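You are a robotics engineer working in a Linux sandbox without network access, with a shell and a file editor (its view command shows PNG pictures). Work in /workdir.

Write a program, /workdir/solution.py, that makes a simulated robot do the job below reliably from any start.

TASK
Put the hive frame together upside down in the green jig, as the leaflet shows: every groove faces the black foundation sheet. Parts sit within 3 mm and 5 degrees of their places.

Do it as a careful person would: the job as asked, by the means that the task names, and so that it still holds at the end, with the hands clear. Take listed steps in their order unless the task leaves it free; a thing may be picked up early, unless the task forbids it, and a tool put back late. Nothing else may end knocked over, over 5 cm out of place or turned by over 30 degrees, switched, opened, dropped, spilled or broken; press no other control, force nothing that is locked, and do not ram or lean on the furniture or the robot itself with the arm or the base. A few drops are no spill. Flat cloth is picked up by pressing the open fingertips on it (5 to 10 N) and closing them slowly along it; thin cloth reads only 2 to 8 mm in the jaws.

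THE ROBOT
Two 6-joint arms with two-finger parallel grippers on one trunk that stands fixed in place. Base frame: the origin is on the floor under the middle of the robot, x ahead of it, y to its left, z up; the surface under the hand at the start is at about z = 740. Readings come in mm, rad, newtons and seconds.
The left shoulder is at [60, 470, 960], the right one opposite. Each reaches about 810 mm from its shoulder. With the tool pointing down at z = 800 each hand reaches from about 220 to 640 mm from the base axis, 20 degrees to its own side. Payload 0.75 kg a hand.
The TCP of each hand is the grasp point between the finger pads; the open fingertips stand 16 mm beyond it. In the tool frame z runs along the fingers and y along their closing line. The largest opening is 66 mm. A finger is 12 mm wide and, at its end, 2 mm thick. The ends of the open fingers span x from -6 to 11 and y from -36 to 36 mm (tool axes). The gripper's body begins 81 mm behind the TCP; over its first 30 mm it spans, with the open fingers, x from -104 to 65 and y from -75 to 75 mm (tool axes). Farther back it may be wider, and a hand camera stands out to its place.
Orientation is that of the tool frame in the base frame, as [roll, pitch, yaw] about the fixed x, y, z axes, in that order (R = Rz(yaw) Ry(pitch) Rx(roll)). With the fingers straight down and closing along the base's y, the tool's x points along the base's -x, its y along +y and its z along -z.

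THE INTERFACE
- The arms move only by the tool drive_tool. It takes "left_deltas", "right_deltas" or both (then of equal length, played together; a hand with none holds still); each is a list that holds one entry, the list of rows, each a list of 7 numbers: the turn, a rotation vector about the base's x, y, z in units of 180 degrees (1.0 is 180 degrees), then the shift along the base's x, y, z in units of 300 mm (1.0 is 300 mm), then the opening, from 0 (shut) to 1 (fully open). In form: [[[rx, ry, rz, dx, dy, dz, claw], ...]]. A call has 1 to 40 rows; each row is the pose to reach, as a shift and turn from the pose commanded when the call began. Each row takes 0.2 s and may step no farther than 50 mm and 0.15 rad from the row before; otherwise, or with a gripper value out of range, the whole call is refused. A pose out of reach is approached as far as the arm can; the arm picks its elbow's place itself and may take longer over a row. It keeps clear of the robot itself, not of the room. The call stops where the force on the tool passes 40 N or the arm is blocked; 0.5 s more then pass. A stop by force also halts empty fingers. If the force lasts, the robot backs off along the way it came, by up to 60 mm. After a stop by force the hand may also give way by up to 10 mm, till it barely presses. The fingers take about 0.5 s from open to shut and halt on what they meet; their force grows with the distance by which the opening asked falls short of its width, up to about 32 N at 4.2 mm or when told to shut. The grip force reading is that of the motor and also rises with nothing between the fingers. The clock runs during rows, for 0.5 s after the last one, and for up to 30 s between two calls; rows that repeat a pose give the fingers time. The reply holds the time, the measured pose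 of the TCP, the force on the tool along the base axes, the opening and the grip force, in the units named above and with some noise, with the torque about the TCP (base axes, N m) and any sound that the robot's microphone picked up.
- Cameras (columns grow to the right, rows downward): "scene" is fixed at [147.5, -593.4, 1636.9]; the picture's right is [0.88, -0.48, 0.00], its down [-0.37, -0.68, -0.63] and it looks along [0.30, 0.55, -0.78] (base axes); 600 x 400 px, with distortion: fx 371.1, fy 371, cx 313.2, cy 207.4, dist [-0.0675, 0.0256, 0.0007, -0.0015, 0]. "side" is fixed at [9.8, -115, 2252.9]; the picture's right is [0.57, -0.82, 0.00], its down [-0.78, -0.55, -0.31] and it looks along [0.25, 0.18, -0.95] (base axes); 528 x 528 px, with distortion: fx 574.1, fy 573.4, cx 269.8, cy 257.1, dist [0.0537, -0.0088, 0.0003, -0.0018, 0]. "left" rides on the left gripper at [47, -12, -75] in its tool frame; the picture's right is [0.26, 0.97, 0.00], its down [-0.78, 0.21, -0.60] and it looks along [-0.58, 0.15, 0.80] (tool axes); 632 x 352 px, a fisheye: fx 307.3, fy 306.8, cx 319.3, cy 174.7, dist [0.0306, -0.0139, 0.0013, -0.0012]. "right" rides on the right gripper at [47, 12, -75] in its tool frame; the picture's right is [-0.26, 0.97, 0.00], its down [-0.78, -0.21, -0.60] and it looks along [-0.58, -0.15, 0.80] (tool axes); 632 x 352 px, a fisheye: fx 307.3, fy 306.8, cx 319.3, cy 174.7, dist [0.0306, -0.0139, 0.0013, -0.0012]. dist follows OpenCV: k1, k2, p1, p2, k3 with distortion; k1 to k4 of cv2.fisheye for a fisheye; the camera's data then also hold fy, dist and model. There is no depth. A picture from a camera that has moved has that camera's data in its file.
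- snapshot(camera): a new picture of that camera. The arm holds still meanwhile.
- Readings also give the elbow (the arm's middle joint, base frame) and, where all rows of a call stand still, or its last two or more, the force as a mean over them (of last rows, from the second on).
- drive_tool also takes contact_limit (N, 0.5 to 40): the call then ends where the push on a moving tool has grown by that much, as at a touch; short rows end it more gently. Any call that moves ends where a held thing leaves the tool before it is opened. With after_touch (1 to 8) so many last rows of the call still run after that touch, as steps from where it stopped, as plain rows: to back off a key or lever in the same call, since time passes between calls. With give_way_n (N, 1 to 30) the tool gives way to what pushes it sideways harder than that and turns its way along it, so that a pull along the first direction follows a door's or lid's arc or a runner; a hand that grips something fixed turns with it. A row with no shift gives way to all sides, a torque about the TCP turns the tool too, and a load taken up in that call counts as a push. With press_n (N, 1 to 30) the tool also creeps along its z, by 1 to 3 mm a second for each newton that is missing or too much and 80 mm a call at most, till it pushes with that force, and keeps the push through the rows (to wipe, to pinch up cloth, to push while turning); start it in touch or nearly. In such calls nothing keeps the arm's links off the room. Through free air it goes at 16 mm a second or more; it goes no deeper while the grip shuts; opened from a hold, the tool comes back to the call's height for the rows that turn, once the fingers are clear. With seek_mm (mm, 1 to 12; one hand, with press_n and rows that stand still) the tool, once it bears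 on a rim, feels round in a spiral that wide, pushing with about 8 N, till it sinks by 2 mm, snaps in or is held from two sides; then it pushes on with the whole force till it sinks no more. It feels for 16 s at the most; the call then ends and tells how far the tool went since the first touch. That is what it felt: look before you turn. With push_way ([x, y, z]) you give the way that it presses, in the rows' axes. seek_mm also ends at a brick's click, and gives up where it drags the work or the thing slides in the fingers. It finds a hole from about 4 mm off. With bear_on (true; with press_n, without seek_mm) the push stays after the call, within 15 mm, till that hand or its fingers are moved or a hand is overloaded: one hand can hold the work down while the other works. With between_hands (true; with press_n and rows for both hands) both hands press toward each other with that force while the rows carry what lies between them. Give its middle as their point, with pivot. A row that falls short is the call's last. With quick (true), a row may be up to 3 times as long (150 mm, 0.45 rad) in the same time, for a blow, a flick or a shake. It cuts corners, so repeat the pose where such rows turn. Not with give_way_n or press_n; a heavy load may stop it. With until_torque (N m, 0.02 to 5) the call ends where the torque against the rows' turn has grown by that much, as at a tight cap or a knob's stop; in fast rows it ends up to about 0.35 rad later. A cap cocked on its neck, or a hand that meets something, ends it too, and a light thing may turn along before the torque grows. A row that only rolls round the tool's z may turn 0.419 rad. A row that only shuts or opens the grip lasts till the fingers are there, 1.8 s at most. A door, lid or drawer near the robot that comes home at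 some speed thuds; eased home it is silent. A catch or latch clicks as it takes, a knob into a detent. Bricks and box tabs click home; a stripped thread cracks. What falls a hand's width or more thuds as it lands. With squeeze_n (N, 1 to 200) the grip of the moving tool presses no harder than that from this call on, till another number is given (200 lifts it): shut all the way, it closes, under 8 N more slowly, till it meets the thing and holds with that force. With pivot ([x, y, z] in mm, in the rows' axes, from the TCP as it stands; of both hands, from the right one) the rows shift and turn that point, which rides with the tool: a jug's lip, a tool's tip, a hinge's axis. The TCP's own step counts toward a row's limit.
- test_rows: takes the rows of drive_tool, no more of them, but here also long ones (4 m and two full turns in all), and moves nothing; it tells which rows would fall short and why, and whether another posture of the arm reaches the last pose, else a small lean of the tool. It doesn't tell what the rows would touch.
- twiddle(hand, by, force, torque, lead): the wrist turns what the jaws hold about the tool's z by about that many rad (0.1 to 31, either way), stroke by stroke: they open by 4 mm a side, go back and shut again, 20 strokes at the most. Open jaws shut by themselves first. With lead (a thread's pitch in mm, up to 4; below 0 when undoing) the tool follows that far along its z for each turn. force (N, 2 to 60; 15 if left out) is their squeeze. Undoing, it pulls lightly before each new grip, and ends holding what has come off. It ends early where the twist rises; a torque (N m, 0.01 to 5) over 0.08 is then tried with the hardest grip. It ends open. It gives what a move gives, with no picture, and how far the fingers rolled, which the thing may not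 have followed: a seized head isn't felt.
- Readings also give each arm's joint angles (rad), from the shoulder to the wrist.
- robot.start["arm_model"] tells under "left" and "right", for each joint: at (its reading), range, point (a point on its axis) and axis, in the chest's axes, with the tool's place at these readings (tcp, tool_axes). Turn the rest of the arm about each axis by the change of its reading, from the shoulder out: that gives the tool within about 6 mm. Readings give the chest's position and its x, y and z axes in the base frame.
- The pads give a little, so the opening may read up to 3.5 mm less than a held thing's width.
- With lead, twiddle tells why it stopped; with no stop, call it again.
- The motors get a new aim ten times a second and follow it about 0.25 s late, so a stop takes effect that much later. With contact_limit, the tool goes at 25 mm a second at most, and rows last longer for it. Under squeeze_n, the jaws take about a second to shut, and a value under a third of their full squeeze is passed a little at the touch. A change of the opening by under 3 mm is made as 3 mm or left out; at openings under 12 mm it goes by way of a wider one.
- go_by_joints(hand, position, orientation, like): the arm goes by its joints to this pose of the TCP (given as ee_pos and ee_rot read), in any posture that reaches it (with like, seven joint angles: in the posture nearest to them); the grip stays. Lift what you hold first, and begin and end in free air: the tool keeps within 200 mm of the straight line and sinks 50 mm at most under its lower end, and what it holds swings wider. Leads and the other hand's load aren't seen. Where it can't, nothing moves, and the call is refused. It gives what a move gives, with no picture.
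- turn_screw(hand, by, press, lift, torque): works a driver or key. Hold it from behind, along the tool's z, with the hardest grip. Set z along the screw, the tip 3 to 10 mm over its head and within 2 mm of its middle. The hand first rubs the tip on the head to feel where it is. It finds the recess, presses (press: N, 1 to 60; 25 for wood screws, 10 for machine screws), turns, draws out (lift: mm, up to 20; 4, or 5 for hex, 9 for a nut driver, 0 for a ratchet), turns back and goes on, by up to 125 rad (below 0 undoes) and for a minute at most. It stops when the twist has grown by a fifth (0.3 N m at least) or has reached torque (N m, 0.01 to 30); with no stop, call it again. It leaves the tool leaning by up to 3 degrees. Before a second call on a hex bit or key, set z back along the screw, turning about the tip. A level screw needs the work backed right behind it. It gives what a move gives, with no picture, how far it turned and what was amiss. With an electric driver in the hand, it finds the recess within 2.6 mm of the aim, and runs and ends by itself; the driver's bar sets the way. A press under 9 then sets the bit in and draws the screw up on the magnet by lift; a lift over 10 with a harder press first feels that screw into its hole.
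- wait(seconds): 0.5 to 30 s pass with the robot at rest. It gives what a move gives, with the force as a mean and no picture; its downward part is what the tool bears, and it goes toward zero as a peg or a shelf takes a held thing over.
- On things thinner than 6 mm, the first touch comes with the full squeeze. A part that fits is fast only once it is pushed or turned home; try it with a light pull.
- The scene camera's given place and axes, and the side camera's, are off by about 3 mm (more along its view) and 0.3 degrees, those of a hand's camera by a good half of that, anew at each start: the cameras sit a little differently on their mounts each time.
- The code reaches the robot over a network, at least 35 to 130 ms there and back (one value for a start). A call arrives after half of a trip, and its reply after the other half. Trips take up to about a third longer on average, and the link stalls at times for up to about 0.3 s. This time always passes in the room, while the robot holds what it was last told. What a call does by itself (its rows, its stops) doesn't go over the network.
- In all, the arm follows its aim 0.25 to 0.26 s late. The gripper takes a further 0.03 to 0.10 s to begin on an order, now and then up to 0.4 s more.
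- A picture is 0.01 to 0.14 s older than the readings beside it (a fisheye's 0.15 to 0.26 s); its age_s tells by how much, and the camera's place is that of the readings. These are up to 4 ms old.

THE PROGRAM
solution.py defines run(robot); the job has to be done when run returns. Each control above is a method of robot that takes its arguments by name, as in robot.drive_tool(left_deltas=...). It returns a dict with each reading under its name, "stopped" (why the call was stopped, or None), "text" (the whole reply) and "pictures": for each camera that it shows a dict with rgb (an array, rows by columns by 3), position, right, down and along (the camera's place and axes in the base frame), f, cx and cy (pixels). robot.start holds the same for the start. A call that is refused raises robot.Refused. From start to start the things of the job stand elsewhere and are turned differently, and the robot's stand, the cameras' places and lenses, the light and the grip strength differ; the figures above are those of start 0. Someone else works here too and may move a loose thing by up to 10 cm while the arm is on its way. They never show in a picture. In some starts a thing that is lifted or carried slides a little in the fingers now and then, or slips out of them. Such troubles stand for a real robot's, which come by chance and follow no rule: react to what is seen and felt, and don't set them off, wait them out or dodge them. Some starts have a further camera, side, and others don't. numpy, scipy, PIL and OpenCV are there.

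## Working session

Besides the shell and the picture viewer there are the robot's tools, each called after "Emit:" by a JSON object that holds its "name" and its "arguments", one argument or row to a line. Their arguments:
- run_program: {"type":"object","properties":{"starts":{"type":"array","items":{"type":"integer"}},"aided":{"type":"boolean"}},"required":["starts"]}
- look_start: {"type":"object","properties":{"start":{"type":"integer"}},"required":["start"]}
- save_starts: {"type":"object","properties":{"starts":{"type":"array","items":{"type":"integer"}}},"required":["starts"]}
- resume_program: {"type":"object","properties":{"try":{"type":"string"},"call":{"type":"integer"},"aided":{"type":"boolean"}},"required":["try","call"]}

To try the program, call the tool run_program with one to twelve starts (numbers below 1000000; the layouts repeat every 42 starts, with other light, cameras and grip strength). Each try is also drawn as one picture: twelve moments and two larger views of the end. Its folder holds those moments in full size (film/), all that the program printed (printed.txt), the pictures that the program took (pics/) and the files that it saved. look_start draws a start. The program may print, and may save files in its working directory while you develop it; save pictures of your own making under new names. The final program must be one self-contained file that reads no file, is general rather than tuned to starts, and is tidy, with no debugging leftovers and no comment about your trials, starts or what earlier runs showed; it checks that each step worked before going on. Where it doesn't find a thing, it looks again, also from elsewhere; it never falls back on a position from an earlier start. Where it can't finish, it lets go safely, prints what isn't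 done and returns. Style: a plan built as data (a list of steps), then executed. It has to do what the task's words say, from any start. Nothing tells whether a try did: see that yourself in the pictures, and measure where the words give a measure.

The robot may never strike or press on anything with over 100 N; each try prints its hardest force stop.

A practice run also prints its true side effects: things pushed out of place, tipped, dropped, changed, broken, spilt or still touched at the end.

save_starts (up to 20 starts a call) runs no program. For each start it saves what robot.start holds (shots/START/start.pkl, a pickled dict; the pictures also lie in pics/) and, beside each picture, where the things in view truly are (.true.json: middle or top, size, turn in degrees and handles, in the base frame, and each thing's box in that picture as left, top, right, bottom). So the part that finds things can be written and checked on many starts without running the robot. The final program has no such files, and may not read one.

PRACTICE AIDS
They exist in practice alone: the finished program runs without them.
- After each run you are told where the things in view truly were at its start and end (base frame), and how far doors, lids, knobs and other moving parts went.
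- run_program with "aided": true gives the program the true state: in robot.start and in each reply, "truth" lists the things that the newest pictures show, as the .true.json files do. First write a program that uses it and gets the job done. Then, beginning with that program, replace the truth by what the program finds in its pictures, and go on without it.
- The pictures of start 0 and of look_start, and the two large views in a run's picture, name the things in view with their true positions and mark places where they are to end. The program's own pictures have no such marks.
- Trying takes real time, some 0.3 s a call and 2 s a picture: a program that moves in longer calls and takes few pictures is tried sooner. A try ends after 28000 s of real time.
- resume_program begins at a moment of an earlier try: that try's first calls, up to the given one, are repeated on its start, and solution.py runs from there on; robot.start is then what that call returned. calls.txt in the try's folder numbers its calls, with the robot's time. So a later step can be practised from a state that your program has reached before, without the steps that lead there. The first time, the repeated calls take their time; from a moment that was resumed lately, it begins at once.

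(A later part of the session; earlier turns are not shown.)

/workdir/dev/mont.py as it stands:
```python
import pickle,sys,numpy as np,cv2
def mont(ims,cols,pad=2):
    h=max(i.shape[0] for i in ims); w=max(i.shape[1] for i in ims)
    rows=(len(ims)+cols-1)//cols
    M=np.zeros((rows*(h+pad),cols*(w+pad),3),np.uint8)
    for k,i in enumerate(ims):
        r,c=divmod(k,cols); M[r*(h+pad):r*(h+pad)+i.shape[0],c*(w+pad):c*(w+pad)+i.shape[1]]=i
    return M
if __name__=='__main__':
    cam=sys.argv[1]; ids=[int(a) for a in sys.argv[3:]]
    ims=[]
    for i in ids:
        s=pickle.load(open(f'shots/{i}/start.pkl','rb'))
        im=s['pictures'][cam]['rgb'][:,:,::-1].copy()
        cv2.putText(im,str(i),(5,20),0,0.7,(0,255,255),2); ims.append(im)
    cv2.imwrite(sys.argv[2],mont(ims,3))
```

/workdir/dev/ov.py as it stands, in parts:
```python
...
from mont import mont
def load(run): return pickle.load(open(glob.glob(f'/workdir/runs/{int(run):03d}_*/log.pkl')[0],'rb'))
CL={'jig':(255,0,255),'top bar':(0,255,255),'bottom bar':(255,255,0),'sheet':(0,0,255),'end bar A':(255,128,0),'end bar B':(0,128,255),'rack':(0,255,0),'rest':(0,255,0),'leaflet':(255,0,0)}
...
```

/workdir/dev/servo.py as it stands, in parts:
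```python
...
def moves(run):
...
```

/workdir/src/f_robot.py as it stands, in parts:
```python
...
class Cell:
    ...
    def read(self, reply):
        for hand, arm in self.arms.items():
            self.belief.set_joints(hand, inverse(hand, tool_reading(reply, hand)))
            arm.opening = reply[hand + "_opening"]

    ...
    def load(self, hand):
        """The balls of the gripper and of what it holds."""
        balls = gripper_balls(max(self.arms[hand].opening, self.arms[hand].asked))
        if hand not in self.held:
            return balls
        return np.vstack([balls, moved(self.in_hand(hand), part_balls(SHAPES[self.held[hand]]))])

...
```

View /workdir/runs/015_start0/film.png

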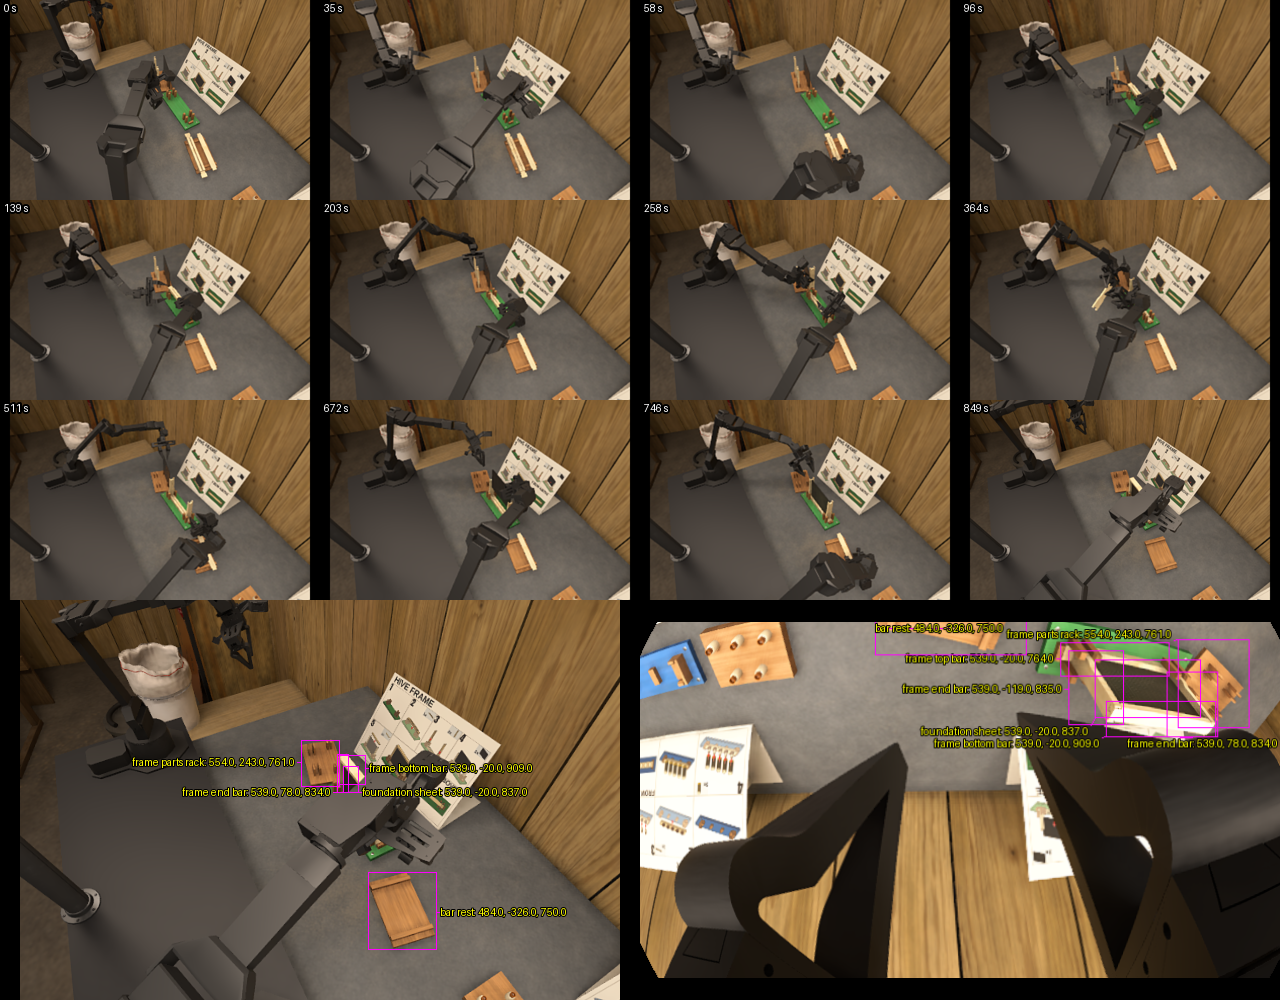

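```bash
cd /workdir; cat > dev/brief.sh <<'E'
#!/bin/bash
# brief.sh run_start [width]
grep -v "#" /workdir/runs/$1/printed.txt | grep -vE "^END|(watch|inspect|grip|lower|is_seated|find_group) ->.*True|-> None|choose_hand_over [lr]|choose_grasp [tebs]|find_group|  grip " | sed -E 's/ +/ /g' | cut -c1-${2:-200}
E
chmod +x dev/brief.sh; dev/brief.sh 015_start0 230
```

```text
[ 39.8 c23] locate top bar
[ 39.8 c23] inspect right top bar
[ 47.4 c25] is_seated top bar
[ 47.4 c25] is_seated -> False (0.0s cpu)
[ 47.4 c25] choose_grasp -> (right, G(p=[20. -0. 18.] z=[-0.6 0. -0.8] x=[-0.8 0. 0.6] w=27.0 c=0.20)) (1.1s cpu)
[ 47.4 c25] close_in right top bar G(p=[20. -0. 18.] z=[-0.6 0. -0.8] x=[-0.8 0. 0.6] w=27.0 c=0.20)
[ 66.4 c36] creep right True 8 calls, off [[-0.6, 0.3, 0.4]] (-6.4 -26.0 33) (-5.8 -23.0 27) (-5.3 -17.3 22) (-3.0 -16.6 19) (-2.2 -11.7 15) (-1.4 -7.3 9) (-0.9 -3.3 4) (-0.6 0.3 0)
[ 69.9 c39] put right top bar 1
[ 75.0 c41] watch left top bar 0.45 4
[ 96.0 c49] line_up right top bar
[ 103.9 c55] creep right True 6 calls, off [[-0.0, -1.2, -0.5], [0.2, -1.2, -1.7]] (-1.1 -0.3 15) (-1.2 -0.6 11) (0.7 -0.5 9) (0.3 -0.7 7) (0.0 -1.0 2) (0.1 -1.2 -1)
[ 110.0 c62] creep right True 5 calls, off [[-1.2, 0.6, -3.2], [-2.6, 0.6, -3.2]] (1.6 -0.3 7) (1.7 0.1 6) (-0.9 -0.4 1) (-0.8 -0.2 1) (-1.9 0.6 -3)
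[ 121.0 c70] creep right True 5 calls, off [[0.2, 0.2, -0.3], [-0.3, 0.2, -0.7]] (-2.2 -1.7 12) (-0.5 -0.9 10) (-0.2 -0.6 8) (-0.1 -0.2 5) (-0.1 0.2 -1)
[ 125.2 c75] creep right True 3 calls, off [[-0.7, -0.9, 0.1], [-1.5, -0.9, 0.3]] (1.4 0.7 9) (1.6 0.7 7) (-1.1 -0.9 0)
[ 136.6 c83] creep right True 5 calls, off [[-0.7, -0.3, -2.2], [-0.6, -0.3, -2.4]] (-1.1 -1.3 10) (-0.2 -0.6 10) (0.0 -0.5 8) (1.8 0.6 4) (-0.6 -0.3 -2)
[ 139.8 c87] creep right True 2 calls, off [[-1.8, -0.6, -2.5], [-2.1, -0.6, -3.3]] (-0.5 -0.1 4) (-1.9 -0.6 -3)
[ 139.8 c89] lower right top bar 12.0
[ 151.8 c96] creep right True 7 calls, off [[0.9, 0.9, -0.7], [0.2, 0.9, 0.1]] (-1.4 -0.8 36) (-1.3 -0.6 29) (0.5 1.8 27) (0.2 1.8 20) (0.5 2.3 13) (-0.2 1.4 8) (0.6 0.9 -0)
[ 151.8 c97] watch left top bar 1.0 2
[ 155.3 c99] let_go right 26.900000000000002
[ 159.8 c102] watch left top bar 0.5 3
[ 167.6 c107] is_seated top bar
[ 167.6 c107] locate end bar A
[ 167.6 c107] inspect left end bar A
[ 172.4 c109] is_seated end bar A
[ 172.4 c109] is_seated -> False (0.0s cpu)
[ 172.4 c109] choose_grasp -> (left, G(p=[-2. -0. 75.] z=[ 0.9 0. -0.5] x=[-0.5 0. -0.9] w=9.6 c=0.00)) (0.4s cpu)
[ 172.4 c109] close_in left end bar A G(p=[-2. -0. 75.] z=[ 0.9 0. -0.5] x=[-0.5 0. -0.9] w=9.6 c=0.00)
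[ 201.2 c123] creep left True 11 calls, off [[-0.9, -0.0, -1.3]] (10.5 38.5 25) (10.9 35.9 26) (11.7 34.3 24) (10.4 34.2 20) (9.4 29.0 17) (7.4 22.4 12) (4.3 19.6 9) (4.6 15.1 8) (3.9 10.1 6) (1.1 4.4 2) (-0.9 -0.0 -1)
[ 205.1 c126] put left end bar A 0
[ 217.7 c129] watch right end bar A 0.45 4
[ 242.7 c138] line_up left end bar A
[ 248.7 c142] creep left True 4 calls, off [[0.5, -0.1, -0.2], [0.5, -0.1, -0.1]] (-0.2 -0.9 17) (0.5 -0.2 14) (0.4 0.4 6) (0.5 -0.1 -0)
[ 251.9 c146] creep left True 2 calls, off [[-0.0, 1.2, -0.6], [-0.0, 1.2, -0.7]] (0.8 0.4 2) (-0.0 1.2 -1)
[ 263.9 c155] creep left True 6 calls, off [[-0.8, -0.5, -1.0], [-0.8, -0.6, -1.0]] (-0.7 0.0 15) (-0.4 -0.1 12) (0.5 -0.7 7) (-0.4 -0.9 4) (-0.0 -1.1 3) (-0.8 -0.6 -1)
[ 267.8 c160] creep left True 3 calls, off [[0.7, 1.0, -0.3], [0.7, 1.0, -0.2]] (0.6 0.5 4) (0.9 0.7 2) (0.7 1.0 -0)
[ 267.8 c162] lower left end bar A 0.0
[ 281.3 c170] creep left False 8 calls, off [[5.8, -0.2, 10.0], [5.8, -0.2, 10.3]] (0.6 1.9 50) (-1.5 1.1 40) (-0.9 0.5 34) (0.7 0.2 28) (1.2 0.4 21) (3.0 0.5 17) (4.2 0.6 12) (5.8 -0.2 10)
[ 281.3 c170] stir left
[ 289.6 c173] creep left True 2 calls, off [[0.7, 0.3, 0.4], [0.7, 0.3, 0.4]] (0.5 0.4 3) (0.7 0.3 0)
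[ 289.6 c174] watch right end bar A 1.0 2
[ 295.6 c177] let_go left 10.0
[ 300.4 c180] watch right end bar A 0.5 3
[ 311.6 c186] is_seated end bar A
[ 311.6 c186] locate end bar B
[ 311.6 c186] inspect left end bar B
[ 318.6 c189] is_seated end bar B
[ 318.6 c189] is_seated -> False (0.0s cpu)
[ 318.6 c189] choose_grasp -> (left, G(p=[ -0. -1. 142.] z=[ 0. 0.5 -0.9] x=[ 0. -0.9 -0.5] w=28.4 c=0.15)) (0.8s cpu)
[ 318.6 c189] close_in left end bar B G(p=[ -0. -1. 142.] z=[ 0. 0.5 -0.9] x=[ 0. -0.9 -0.5] w=28.4 c=0.15)
[ 338.7 c200] creep left True 8 calls, off [[-0.4, -0.7, 0.3]] (-21.8 6.0 41) (-19.8 4.6 35) (-16.1 4.3 28) (-13.1 3.2 22) (-10.0 2.0 18) (-6.5 1.6 10) (-2.7 1.3 5) (-0.4 -0.7 0)
[ 342.6 c203] choose_hand_over -> (G(p=[-0. 2. 80.] z=[ 0. -1. -0.2] x=[ 0. 0.2 -1. ] w=28.4 c=0.00), T[274.2 -7.3 890.6]) (0.3s cpu)
[ 342.6 c203] hand_over left end bar B G(p=[-0. 2. 80.] z=[ 0. -1. -0.2] x=[ 0. 0.2 -1. ] w=28.4 c=0.00) T[274.2 -7.3 890.6]
[ 349.5 c205] inspect right end bar B
[ 357.4 c207] close_in right end bar B G(p=[-0. 2. 80.] z=[ 0. -1. -0.2] x=[ 0. 0.2 -1. ] w=28.4 c=0.00)
[ 383.2 c223] creep right True 13 calls, off [[-0.8, -0.1, 0.5]] (23.6 -36.7 15) (22.4 -33.1 14) (21.8 -29.1 15) (20.4 -27.6 14) (19.3 -25.4 14) (17.1 -23.9 13) (15.5 -21.8 12) (14.2 -20.6 9) (9.8 -15.2 6) (5.8 -10.6 3) (5.4 -7.2 
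[ 384.8 c224] let_go left 28.0
[ 388.7 c226] put right end bar B 0
[ 392.7 c228] watch left end bar B 0.45 4
[ 419.8 c237] line_up right end bar B
[ 429.2 c244] creep right True 7 calls, off [[-1.1, -0.1, -0.4], [-1.1, -0.3, -0.4]] (1.7 1.0 17) (1.2 1.0 16) (0.4 1.1 13) (-1.2 1.1 10) (-1.9 1.1 7) (-1.0 0.0 3) (-1.1 -0.2 -0)
[ 435.3 c251] creep right True 5 calls, off [[0.5, -0.5, 0.2], [0.5, -0.5, 0.2]] (0.8 0.5 7) (1.5 -0.1 5) (1.8 0.0 4) (1.9 -0.1 2) (0.5 -0.5 0)
[ 435.3 c253] lower right end bar B 0.0
[ 449.6 c261] creep right True 8 calls, off [[-1.3, -0.7, 0.1], [-1.3, -0.7, 0.1]] (-0.1 -1.1 52) (-1.8 -1.2 42) (-3.2 -1.1 33) (-0.7 -0.3 26) (-1.7 -0.6 19) (-2.6 -0.9 11) (-1.2 -0.9 6) (-1.3 -0.7 0)
[ 449.6 c262] watch left end bar B 1.0 2
[ 457.6 c266] let_go right 27.200000000000003
[ 461.8 c269] watch left end bar B 0.5 3
[ 477.0 c275] is_seated end bar B
[ 477.0 c275] locate sheet
[ 477.0 c275] inspect left sheet
[ 483.2 c277] is_seated sheet
[ 483.2 c277] is_seated -> False (0.0s cpu)
[ 483.2 c277] choose_grasp -> (left, G(p=[ -1. -0. 130.] z=[ 0.6 0. -0.8] x=[0.8 0. 0.6] w=3.0 c=0.86)) (2.9s cpu)
[ 483.2 c277] close_in left sheet G(p=[ -1. -0. 130.] z=[ 0.6 0. -0.8] x=[0.8 0. 0.6] w=3.0 c=0.86)
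sheet: the sheet is not where it was
[ 493.3 c279] locate sheet
[ 493.3 c279] inspect left sheet
[ 499.5 c283] is_seated sheet
[ 499.5 c283] is_seated -> False (0.0s cpu)
[ 499.5 c283] choose_grasp -> (left, G(p=[ -1. -0. 130.] z=[ 0.6 0. -0.8] x=[0.8 0. 0.6] w=3.0 c=0.86)) (3.2s cpu)
[ 499.5 c283] close_in left sheet G(p=[ -1. -0. 130.] z=[ 0.6 0. -0.8] x=[0.8 0. 0.6] w=3.0 c=0.86)
[ 527.5 c298] creep left True 12 calls, off [[1.2, -0.3, -1.0]] (7.3 28.0 38) (7.9 27.5 38) (6.9 26.7 33) (5.2 22.9 26) (5.4 19.8 26) (5.5 15.7 22) (4.1 14.8 17) (1.3 10.3 8) (0.6 6.7 7) (0.3 5.0 4) (0.3 1.7 3) (1.2 -0.3 -1)
[ 531.5 c301] choose_hand_over -> (G(p=[52. -0. 9.] z=[-0.9 0. 0.5] x=[-0.5 0. -0.9] w=3.0 c=1.79), T[286.4 44.1 886.6]) (1.6s cpu)
[ 531.5 c301] hand_over left sheet G(p=[52. -0. 9.] z=[-0.9 0. 0.5] x=[-0.5 0. -0.9] w=3.0 c=1.79) T[286.4 44.1 886.6]
[ 538.9 c303] inspect right sheet
[ 549.3 c306] inspect -> False (0.9s cpu)
sheet: the sheet was not seen in the left hand
[ 549.3 c306] choose_hand_over -> (G(p=[52. -0. 9.] z=[-0.9 0. 0.5] x=[-0.5 0. -0.9] w=3.0 c=1.79), T[526.5 -91.5 971. ]) (1.4s cpu)
[ 549.3 c306] hand_over left sheet G(p=[52. -0. 9.] z=[-0.9 0. 0.5] x=[-0.5 0. -0.9] w=3.0 c=1.79) T[526.5 -91.5 971. ]
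[ 549.3 c306] park right
[ 562.5 c309] inspect right sheet
[ 567.0 c311] close_in right sheet G(p=[52. -0. 9.] z=[-0.9 0. 0.5] x=[-0.5 0. -0.9] w=3.0 c=1.79)
[ 594.4 c325] creep right True 11 calls, off [[0.3, 1.3, -0.3]] (-3.6 -49.9 -4) (-2.7 -48.0 -5) (-2.9 -43.6 -6) (-2.0 -36.6 -5) (-1.5 -31.2 -5) (-1.3 -28.9 -5) (-0.9 -24.5 -4) (-1.5 -18.2 -2) (-1.3 -10.7 -1) (-1.0 -5.1 -1) (0.3 1.
[ 595.9 c326] let_go left 2.8000000000000003
[ 599.8 c328] put right sheet 2
[ 606.2 c330] watch left sheet 0.45 4
[ 638.2 c339] line_up right sheet
[ 650.0 c348] creep right True 9 calls, off [[-1.1, 0.3, 0.0], [-1.8, 0.3, 0.0]] (-0.2 -3.2 17) (-1.7 -0.2 19) (1.0 -1.1 19) (0.7 -0.2 16) (0.8 -1.0 12) (1.4 -1.0 11) (-1.3 1.7 6) (-0.7 1.2 5) (-1.5 0.3 0)
[ 654.6 c353] creep right True 3 calls, off [[-0.0, -0.1, -1.2], [-1.2, -0.1, -1.4]] (-1.0 -0.1 5) (-0.4 0.5 4) (-0.6 -0.1 -1)
[ 654.6 c355] lower right sheet 24.0
[ 685.9 c372] creep right True 17 calls, off [[-1.7, -1.3, 0.9], [-3.1, -1.3, 0.4]] (-0.5 -1.0 115) (-1.0 -0.2 107) (-1.6 -1.0 98) (-0.6 -0.4 92) (-0.9 -0.7 83) (0.4 -0.9 72) (-0.8 -1.3 66) (-0.5 -0.8 62) (-0.1 -1.2 55) (0.0 -1.0 
[ 685.9 c373] watch left sheet 1.0 2
[ 695.5 c377] let_go right 2.8000000000000003
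[ 699.5 c380] watch left sheet 0.5 3
[ 712.9 c386] is_seated sheet
[ 712.9 c386] is_seated -> False (0.0s cpu)
[ 712.9 c386] locate sheet
[ 712.9 c386] inspect right sheet
[ 720.4 c391] is_seated sheet
[ 720.4 c391] is_seated sheet
[ 720.4 c391] locate bottom bar
[ 720.4 c391] inspect right bottom bar
[ 724.8 c393] is_seated bottom bar
[ 724.8 c393] is_seated -> False (0.0s cpu)
[ 724.8 c393] choose_grasp -> (right, G(p=[35. -0. 11.] z=[-0.6 0. -0.8] x=[-0.8 0. 0.6] w=25.2 c=0.28)) (0.8s cpu)
[ 724.8 c393] close_in right bottom bar G(p=[35. -0. 11.] z=[-0.6 0. -0.8] x=[-0.8 0. 0.6] w=25.2 c=0.28)
[ 748.7 c408] creep right True 12 calls, off [[-0.6, 0.3, -0.7]] (-5.4 -28.3 36) (-4.8 -26.4 33) (-3.9 -25.1 33) (-4.7 -23.7 28) (-4.8 -19.6 22) (-4.9 -17.1 21) (-2.6 -12.9 15) (-0.1 -9.1 11) (1.1 -7.6 10) (0.4 -6.1 7) (-0.3 -4.0 
[ 752.2 c411] put right bottom bar 1
[ 752.2 c411] park left
[ 762.2 c414] watch left bottom bar 0.45 4
[ 784.2 c422] line_up right bottom bar
[ 790.6 c426] creep right True 4 calls, off [[0.4, -0.6, -0.3], [0.7, -0.6, 0.0]] (-1.3 -2.2 4) (-0.2 -1.8 4) (0.4 -0.3 4) (0.5 -0.6 -0)
[ 796.7 c433] creep right True 5 calls, off [[-1.1, 0.1, -2.7], [-1.2, 0.1, -2.5]] (-0.1 -1.0 5) (0.3 -0.5 5) (0.4 0.0 1) (0.2 0.5 1) (-1.2 0.1 -3)
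[ 796.7 c435] lower right bottom bar 0.0
[ 802.3 c438] creep right False 3 calls, off [[0.2, 0.2, 0.3], [-0.4, 0.2, 1.1]] (-1.3 -0.5 7) (-0.4 -0.1 5) (-0.1 0.2 1)
[ 802.3 c438] stir right
[ 807.8 c439] creep right True 0 calls, off [[-1.4, 1.2, -0.3], [-1.4, 1.2, 1.0]] 
[ 807.8 c440] watch left bottom bar 1.0 2
[ 819.7 c444] let_go right 24.400000000000002
[ 824.4 c447] watch left bottom bar 0.5 3
[ 840.3 c453] is_seated bottom bar
[ 840.3 c453] park left
[ 844.5 c454] park right
The frame is together.
```

```bash
cd /workdir; cat dev/servo.py; cat dev/plot.py | head -30; python3 - <<'E'
import pickle
M=pickle.load(open('runs/015_start0/mov.pkl','rb'))
print(M[30]['read']['text'])
E
```

```text
import sys,pickle,glob;sys.path.insert(0,'/workdir/dev')
from core import *
np.set_printoptions(precision=1,suppress=True,linewidth=220)
def moves(run):
    M=pickle.load(open(glob.glob(f'/workdir/runs/{int(run):03d}_*/mov.pkl')[0],'rb'));cmd={};out=[]
    for m in M:
        if m['name']=='go_by_joints':
            a=m['args'];h=a['hand'];cmd[h]=pose(a['position'],Rotation.from_euler('xyz',a['orientation']).as_matrix());Ts=cmd[h][None]
        elif m['name']=='drive_tool':
            h='left' if 'left_deltas' in m['args'] else 'right';r=np.array(m['args'][h+'_deltas'][0])
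            Ts=pose(cmd[h][:3,3]+r[:,3:6]*300,Rotation.from_rotvec(r[:,:3]*np.pi).as_matrix()@cmd[h][:3,:3]);cmd[h]=Ts[-1]
        else: continue
        out.append(dict(call=m['call'],h=h,T=Ts,c=inverse(h,Ts),q=inverse(h,tool_reading(m['read'],h)),R=tool_reading(m['read'],h),read=m['read'],qr=np.delete(m['read'][h+'_joint angles'],2)))
    return out
if __name__=='__main__':
    last={}
    for m in moves(sys.argv[1]):
        h=m['h']
        if h in last and int(sys.argv[2])<=m['call']<=int(sys.argv[3]):
            l=last[h]
            print(m['call'],h[0],len(m['c']),'dc',(m['c'][-1]-l['c'][-1])*1e3,'dq',(m['q']-l['q'])*1e3,'q-c',(m['q']-m['c'][-1])*1e3,'dp',(m['R']-l['R'])[:3,3],'F',np.round(m['read'][h+'_wrist_force']))
        last[h]=m
    print(last['right']['q'])
import numpy as np,cv2
def plot(rows,fn,w=1500,h=170,lim=None):
    ims=[]
    for title,ys in rows:
        im=np.full((h,w,3),255,np.uint8);ys=np.atleast_2d(ys);lo,hi=(ys.min(),ys.max()) if lim is None else lim
        for k,y in enumerate(ys):
            p=np.c_[np.linspace(60,w-10,len(y)),h-10-(y-lo)/(hi-lo+1e-9)*(h-30)].astype(np.int32);c=[(0,0,220),(0,150,0),(220,0,0),(0,0,0)][k%4]
            cv2.polylines(im,[p],False,c,1,cv2.LINE_AA)
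            for a in p: cv2.circle(im,tuple(map(int,a)),2,c,-1)
        cv2.putText(im,f'{title} [{lo:.1f},{hi:.1f}]',(5,14),0,.5,(0,0,0),1);ims.append(im)
    cv2.imwrite(fn,np.vstack(ims))
t: 99.3
left_ee_pos: [469.0, 24.0, 906.1]
left_ee_rot: [-1.916, -0.752, -1.578]
left_wrist_force: [-0.6, -0.6, 3.6]
left_moment: [0.01, 0.22, -0.1]
left_opening: 65.9
left_finger_force: 0.1
left_joint angles: [1.063, 0.674, 0.0, 1.635, -1.93, 0.852, -1.585]
left_elbow: [173.9, 265.9, 1157.0]
right_ee_pos: [541.4, -42.1, 856.2]
right_ee_rot: [-3.08, -0.721, 1.53]
right_wrist_force: [-16.8, -9.8, 1.3]
right_moment: [0.12, -0.12, -0.21]
right_opening: 26.3
right_finger_force: 32.3
right_joint angles: [0.545, 0.967, 0.0, 0.859, 0.735, 1.056, 1.843]
right_elbow: [299.8, -324.9, 1081.9]
right joints allow a turn about the tool's z of: [1.222, -4.887]
chest position: [0.0, 0.1, 960.0]
chest axes: [[1.0, 0.0, 0.0], [0.0, 1.0, 0.0], [0.0, 0.0, 1.0]]
```

```bash
cd /workdir; python3 - <<'E'
import re
s=open('dev/servo.py').read()
s=s.replace("glob.glob(f'/workdir/runs/{int(run):03d}_*/mov.pkl')[0]","rundir(run)+'/mov.pkl'").replace("def moves(run):","def rundir(run):\n    a,_,b=str(run).partition('_');return sorted(glob.glob(f'/workdir/runs/{int(a):03d}_start{b or \"*\"}'))[0]\ndef moves(run):")
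open('dev/servo.py','w').write(s)
s=open('dev/ov.py').read()
s=s.replace("def load(run): return pickle.load(open(glob.glob(f'/workdir/runs/{int(run):03d}_*/log.pkl')[0],'rb'))","from servo import rundir\ndef load(run): return pickle.load(open(rundir(run)+'/log.pkl','rb'))")
open('dev/ov.py','w').write(s)
E
python3 dev/servo.py 15_0 50 96 | sed -E 's/ +/ /g' | grep " r "; python3 dev/servo.py 15_0 163 173 | sed -E 's/ +/ /g'; python3 dev/servo.py 15_0 211 223 | sed -E 's/ +/ /g'
```

```text
50 r 7 dc [-5.9 9.4 3.1 -4.2 8.2 4. ] dq [ -4.3 13.1 -11.2 -1. 5.8 13.5] q-c [ 3. 10.9 9.9 -1.4 -1.7 -0.4] dp [ 1.8 -1.8 -4.6] F [-3. -1. 2.]
51 r 3 dc [-0. 9.3 -9. -1.9 1.4 -3. ] dq [-0.4 7.3 -4.1 -0.8 1.9 1.4] q-c [ 2.6 8.8 14.9 -0.2 -1.2 4. ] dp [ 0. -0.3 -3.3] F [-17. -10. 1.]
52 r 3 dc [ 0.3 8.5 -6.8 -0.5 -1.7 -6. ] dq [ -0.7 5.7 -2.4 1.1 -8.2 -14.3] q-c [ 1.6 6. 19.2 1.4 -7.7 -4.3] dp [ 1.8 0.1 -2.4] F [-11. -5. 2.]
53 r 3 dc [ 1. 4.4 1.1 1.2 -3. -3.1] dq [ 0.7 3. -1.9 -3.5 1.6 1.8] q-c [ 1.3 4.6 16.3 -3.4 -3.1 0.6] dp [-0.4 -0.1 -1.7] F [-8. -4. 2.]
54 r 3 dc [ 0.8 4.5 1.5 2.3 -4.8 -4. ] dq [-0. 10.2 -4.6 -1.1 0.4 -1. ] q-c [ 0.5 10.3 10.2 -6.8 2.1 3.6] dp [-0.1 -0.2 -5. ] F [-11. -6. 3.]
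55 r 3 dc [ 0.7 3.4 0.8 3.2 -4.4 -4.1] dq [-0.3 5. 0.1 1.2 -2.7 -2.2] q-c [-0.5 11.9 9.5 -8.8 3.8 5.5] dp [ 0.1 -0.2 -3. ] F [-13. -8. 2.]
58 r 3 dc [ 1.7 4.5 1.8 2.8 -5.8 -4.1] dq [ 0.6 2.7 -0.3 2.1 -9. -5.1] q-c [-1.6 10.1 7.3 -9.4 0.6 4.5] dp [ 1.2 0.8 -1.1] F [-3. -3. 3.]
59 r 4 dc [ 1. 0.9 8.8 4.8 -6.5 -6.9] dq [ 0.4 -1.3 8.2 5.9 -10.2 -9.1] q-c [-2.2 7.8 6.7 -8.3 -3. 2.3] dp [ 0.1 0.4 -1.1] F [3. 2. 3.]
60 r 4 dc [ 0.5 2.4 5.2 3. -2. -3.7] dq [ 1. 1.3 13.8 5.5 -5.8 -7. ] q-c [-1.8 6.7 15.3 -5.7 -6.8 -1.1] dp [-2.4 -0.4 -4.9] F [5. 2. 2.]
61 r 2 dc [-0.2 5.4 -6.6 -0.4 1.2 0.8] dq [-0.2 -0.3 2.2 2.8 -2.7 -2.8] q-c [ -1.8 1. 24.1 -2.5 -10.7 -4.7] dp [ 0.1 0.1 -0.2] F [3. 2. 2.]
62 r 2 dc [-0.3 5.4 -7.5 -1.1 2.7 1.7] dq [ 0.5 15.5 -17.3 -0.1 12.5 0. ] q-c [-1. 11.1 14.3 -1.4 -0.9 -6.3] dp [-0.8 0.9 -4.1] F [-17. -9. 1.]
65 r 7 dc [ -1.9 -68.2 -19.6 -27.4 43.4 48.1] dq [ -1. -37. -13.2 -27.6 35.5 50.8] q-c [-0.1 42.3 20.7 -1.6 -8.8 -3.6] dp [ 0.9 -1.6 24.1] F [ 3. 1. -7.]
66 r 15 dc [ 0.4 25.2 17.5 7.2 -9.9 -12.1] dq [-0.1 -4.6 10.9 3.2 -1.4 -6.8] q-c [-0.7 12.5 14.1 -5.5 -0.3 1.7] dp [-1.5 -0.6 -0.5] F [-11. -6. -1.]
67 r 4 dc [ 0.4 11.1 -10. 2.5 -4.5 -4.4] dq [-0.1 8.3 -9.8 0.6 -2.3 -1.9] q-c [-1.2 9.7 14.3 -7.4 1.9 4.2] dp [ 1.6 0.8 -1.7] F [-16. -10. 2.]
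68 r 3 dc [ 0.4 5.2 0.9 3.6 -6.4 -6.4] dq [ 0.1 4.7 -1. 2.2 -3.4 -6.2] q-c [-1.5 9.2 12.4 -8.8 4.9 4.3] dp [ 0.3 0.3 -2.3] F [-9. -6. 2.]
69 r 3 dc [ 0.3 4.2 2.6 3.4 -6.3 -5.5] dq [-0.6 5.2 -1.3 5.2 -2. -6.9] q-c [-2.5 10.3 8.5 -7. 9.2 3. ] dp [ 0.2 0.3 -2.2] F [-10. -6. 3.]
70 r 5 dc [ 0.3 6. 6.9 4.8 -11. -9.4] dq [ 0.9 10. 0.1 2.6 -8.2 -4.9] q-c [-1.9 14.3 1.7 -9.2 12.1 7.4] dp [ 0.1 0.5 -5.9] F [-10. -6. 2.]
73 r 3 dc [ 0.4 -0.1 10.5 3.9 -8.6 -7.5] dq [-0.2 -0.1 1.7 3. -8.5 -6.6] q-c [ -2.5 14.3 -7. -10.1 12.1 8.4] dp [1.3 0.4 0. ] F [3. 1. 3.]
74 r 4 dc [ 0.3 -1.1 12. 3.4 -7.4 -6.5] dq [ 0.1 1.6 5.2 3. -7.9 -6.9] q-c [ -2.7 17. -13.9 -10.5 11.7 8. ] dp [ 0.2 0. -2.3] F [2. 0. 5.]
75 r 4 dc [ 0.4 -0.3 10.2 2.6 -5.4 -4.3] dq [ -0.5 0.6 19.1 6.6 -7.4 -12.1] q-c [-3.6 18. -5. -6.6 9.7 0.2] dp [-2.5 -1.5 -6.2] F [7. 3. 2.]
78 r 6 dc [ -2.1 -50.8 -49.5 -32.8 58.3 58. ] dq [ 0.3 -24.6 -27.4 -25.8 45.4 51.2] q-c [-1.2 44.1 17.1 0.5 -3.1 -6.6] dp [-0.1 -0.2 21.2] F [ 5. 3. -7.]
79 r 15 dc [ 0.1 24.9 17.7 6. -11.9 -10.4] dq [ 0.4 -2.8 12.4 2.2 -11.9 -3.2] q-c [-0.9 16.4 11.8 -3.4 -3.2 0.6] dp [-0.1 -0.3 -2. ] F [3. 2. 1.]
80 r 4 dc [ 0.5 8.1 -4.5 3.2 -4.7 -6.9] dq [ 0.1 3.9 -7.7 0. 0.9 -3.2] q-c [-1.2 12.2 8.6 -6.6 2.4 4.4] dp [0.9 0.7 0.2] F [-17. -10. 1.]
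81 r 3 dc [ 0.3 4.6 1.7 3.1 -5.4 -5.6] dq [-0.1 4.3 -1.2 1.3 -1.9 -1.8] q-c [-1.7 11.9 5.8 -8.4 5.9 8.2] dp [ 0.2 0.1 -2.1] F [-8. -6. 2.]
82 r 6 dc [ 0.3 9. 6.9 7. -12.7 -13.5] dq [ 0.1 8.9 -0.9 6.2 -13.9 -13.9] q-c [-1.9 11.8 -1.9 -9.2 4.7 7.8] dp [ 1.7 1. -4.3] F [ 0. -0. 3.]
83 r 4 dc [ 0.4 -1.5 13. 4.4 -7. -7.5] dq [ 1.1 -0.6 22.5 6.9 -14.5 -13. ] q-c [-1.2 12.7 7.6 -6.7 -2.8 2.3] dp [-2.3 -0.7 -6.4] F [6. 4. 1.]
86 r 6 dc [-0.1 9.7 3.3 5.2 -9. -9.7] dq [ -0.3 1.7 7.4 7.4 -9.7 -14.7] q-c [-1.5 4.6 11.7 -4.5 -3.5 -2.7] dp [ 0.1 0.1 -2.6] F [2. 1. 3.]
87 r 3 dc [-0.3 8.1 -6.2 -0.1 0.8 1.7] dq [ 0.2 13.9 -6.6 -2. 4.9 6.4] q-c [-0.9 10.4 11.2 -6.4 0.6 2. ] dp [-1.1 -0.4 -6.8] F [-9. -6. 3.]
90 r 6 dc [-0. 14.4 -4.4 4.2 -7.3 -8.1] dq [ 0.3 13.3 -6.7 -1.6 -3.5 -1.1] q-c [ -0.6 9.2 9. -12.2 4.5 9. ] dp [ 0.5 0. -6.2] F [-14. -8. 2.]
91 r 6 dc [ -0.3 13.9 -2.8 6.6 -9.9 -11.5] dq [-0. 15. -5.3 3.4 -5. -7.4] q-c [ -0.4 10.3 6.5 -15.3 9.4 13.2] dp [ 0.2 0.2 -7.2] F [-13. -9. 3.]
92 r 6 dc [ -0.3 11.6 1. 8.7 -12.9 -14.6] dq [ -0.2 8. -1.2 17.9 -15. -21.2] q-c [-0.3 6.8 4.3 -6.1 7.4 6.5] dp [ 1.7 2.2 -2.4] F [1. 1. 4.]
93 r 5 dc [ -1.4 6.9 8. 7.6 -11.5 -15.2] dq [ 0.2 11.5 2.1 5.9 -9.9 -13.2] q-c [ 1.4 11.4 -1.7 -7.9 8.9 8.5] dp [-0.2 0. -7.2] F [ 2. -0. 3.]
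94 r 5 dc [ -1.4 8.3 1.9 6.5 -10.3 -13. ] dq [ 0.6 9.5 7. 11.2 -17.8 -15.5] q-c [ 3.3 12.6 3.4 -3.3 1.4 6. ] dp [ 0.2 0.5 -6.9] F [-10. -5. 3.]
95 r 5 dc [-0.4 8.7 2.9 4. -8.6 -9.1] dq [ -0.9 7.4 -0.3 1.6 -0.4 -10.8] q-c [ 2.8 11.3 0.2 -5.7 9.6 4.3] dp [-0.5 -0.8 -4.4] F [-4. -2. 5.]
96 r 6 dc [ 0.7 12. -1.3 2.7 -8.2 -3.7] dq [ 0.2 15.1 -1.2 2.4 -13.7 -5.5] q-c [ 2.3 14.3 0.3 -5.9 4. 2.5] dp [ 0.7 -0.4 -8.7] F [-5. -3. 4.]
163 l 6 dc [ 0.5 13.5 0.8 -14.4 -3. 20.5] dq [-0.3 12.8 0.5 -9.3 -0.1 12.3] q-c [-3.2 2.9 11.6 0. -2.1 4.4] dp [ 0. 0.7 -6.8] F [-1. 1. 4.]
164 l 6 dc [ 2.3 15.3 -3.5 -12.1 -0.9 18.6] dq [ 3.7 19. -0.7 -9.3 0. 18.3] q-c [-1.8 6.6 14.4 2.8 -1.1 4.1] dp [ -1.7 -0.9 -10.1] F [-5. 7. 3.]
165 l 5 dc [ -0.6 17. -8.5 -11.4 -2.8 15.5] dq [ 0.1 15.4 -5.3 -10.3 -2. 9.9] q-c [-1.1 5. 17.7 3.9 -0.3 -1.5] dp [ 0.6 -0.8 -6.3] F [-7. 8. 3.]
166 l 5 dc [ -0.5 14.3 -2.7 -15.6 -3.1 21.6] dq [-2. 16.5 -8.6 -8.4 -2.1 9.8] q-c [ -2.5 7.2 11.7 11.2 0.7 -13.3] dp [ 1.7 -0.3 -6.1] F [-8. 9. 5.]
167 l 5 dc [ 0.6 13.2 -0.3 -16.9 -2.3 24.4] dq [ -0.4 14.4 -1.1 -15.1 0.2 24.6] q-c [ -3.5 8.5 10.9 13. 3.2 -13.1] dp [ 0.4 0.6 -6.6] F [-7. 9. 4.]
168 l 5 dc [ 1.2 13.1 -0.2 -14.9 -1.4 21.6] dq [ -0.8 12.1 -3.1 -18.9 0.8 17. ] q-c [ -5.6 7.5 8.1 9.1 5.5 -17.7] dp [ 1.3 0.1 -4.1] F [-5. 6. 5.]
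169 l 6 dc [ 1.2 10.5 6.1 -17.4 -2.1 25.6] dq [ -1.5 10.4 3.2 -24.8 -2.5 33. ] q-c [ -8.3 7.4 5.1 1.6 5.1 -10.4] dp [ 0.8 0.7 -4.8] F [1. 0. 4.]
170 l 6 dc [ -0.8 11.6 2.6 -12.6 -3.8 18.4] dq [ -2.2 5.9 -1. -15.2 -4.5 18.1] q-c [ -9.6 1.8 1.5 -1. 4.3 -10.7] dp [ 1.4 -0.2 -1.9] F [-2. 2. 7.]
171 l 25 dc [ 0. -10.6 1.2 10. 1.3 -13.6] dq [ 3.7 -1.8 11.5 13.9 -6. -5.6] q-c [-5.9 10.5 11.8 2.9 -2.9 -2.6] dp [-4.5 0.2 -4.7] F [1. 0. 2.]
172 l 5 dc [ -0. 11.3 -1.4 -10.6 -1.3 14.6] dq [-0.4 6.7 -1.5 -6.3 0.5 10.6] q-c [-6.3 5.8 11.8 7.3 -1.2 -6.7] dp [ 0.3 0.3 -2.8] F [-4. 6. 4.]
173 l 3 dc [ 0.5 5.5 -0.8 -4.7 -0.1 6.7] dq [-0.1 4.7 0.5 -8.8 -0.9 9.9] q-c [-6.9 5.1 13.1 3.2 -2. -3.5] dp [ 0.1 0. -2.1] F [-7. 9. 6.]
[ 0.3 -0.2 1.6 0. 1.4 -0. ]
211 r 5 dc [ 9.3 2.3 -9.3 2.2 -5. 4.2] dq [ 8.7 1.9 -1.8 0.2 -5. 2.3] q-c [ -3.4 8.7 6.2 -11. 4.4 4.6] dp [-2.9 3.3 -0.9] F [-5. -5. 2.]
212 r 4 dc [ 5.9 3.4 -7.3 3.3 -6.2 2.2] dq [ 7. 7.3 -8.8 1.6 -4.3 8.1] q-c [ -2.3 12.6 4.6 -12.6 6.3 10.5] dp [-1.2 3.6 -1.5] F [-8. -7. 1.]
213 r 3 dc [ 5.9 -0.1 -0.3 4.6 -8.2 -3.3] dq [ 6.4 -0.8 3. 12.7 -14.5 -14.7] q-c [-1.8 11.9 7.9 -4.5 0. -0.9] dp [-0.6 4. 0.6] F [-1. -2. 1.]
214 r 3 dc [ 5.3 0.2 3.1 2.3 -5.7 -2.5] dq [ 4.2 -0.2 -0.6 -0.8 -2.9 1.6] q-c [-2.9 11.5 4.2 -7.6 2.8 3.2] dp [-1.4 1.5 -0.1] F [-0. -1. 2.]
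215 r 3 dc [ 4.9 1.4 3.2 2.7 -5.6 -3.4] dq [ 4.7 0.9 -0.3 2.8 -5.9 1. ] q-c [-3.1 11. 0.7 -7.5 2.6 7.7] dp [-1.1 2.2 -0.4] F [ 1. -1. 2.]
216 r 3 dc [ 4.6 1.4 4.8 2.8 -5.5 -4.9] dq [ 4.9 -0.8 5.3 3.1 -5.7 -4.2] q-c [-2.8 8.9 1.2 -7.2 2.4 8.4] dp [-2.1 1.6 -1. ] F [3. 1. 2.]
217 r 3 dc [ 4.6 3.6 0.3 2.2 -4.8 -2. ] dq [ 5.1 2.9 0.1 2.7 -4.8 -4. ] q-c [-2.3 8.2 1. -6.7 2.4 6.4] dp [-1.6 2.1 -1.5] F [-1. -1. 4.]
218 r 3 dc [ 4.9 3.5 -1. 1.9 -4.6 0.8] dq [ 3.4 3.2 1.5 1.7 -3.4 -0.8] q-c [-3.9 7.9 3.4 -6.9 3.6 4.8] dp [-1.3 1.2 -2.1] F [-3. -5. 3.]
219 r 6 dc [ 12.6 5.8 -2.7 5.6 -11.7 0.3] dq [ 13.7 5.8 -0.9 4.3 -12.9 0.3] q-c [-2.8 8. 5.3 -8.2 2.4 4.8] dp [-4.3 5.5 -3.2] F [-4. -5. 4.]
220 r 6 dc [ 12.7 6.7 -5.4 5.6 -11.4 1.4] dq [ 11.9 5.7 2.7 7. -13.2 -2.2] q-c [-3.7 7. 13.5 -6.7 0.6 1.3] dp [-3.9 4.7 -3.7] F [-8. -8. 3.]
221 r 4 dc [ 6.2 3.7 -8.2 1.5 -4.2 5.8] dq [ 5.3 8.2 -13.8 0.1 -1.4 6.3] q-c [-4.5 11.4 7.9 -8.1 3.4 1.8] dp [-0.4 3.3 -0.6] F [-9. -9. 3.]
222 r 3 dc [ 6. 0.6 -0.6 2.5 -5.2 1.3] dq [ 6.4 -0.5 1.4 2.9 -5.7 0.6] q-c [-4.2 10.3 9.9 -7.7 3. 1. ] dp [-2.3 2.4 -0.1] F [-3. -3. 2.]
223 r 5 dc [10.8 5.7 -3.3 4.9 -9.9 0. ] dq [ 11.9 3. -0.7 5.6 -10.7 0.3] q-c [-3.1 7.7 12.5 -7. 2.2 1.3] dp [-3.9 4.8 -1.4] F [ -9. -10. 3.]
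[ 0.3 -0.2 1.6 0. 1.4 -0. ]
```

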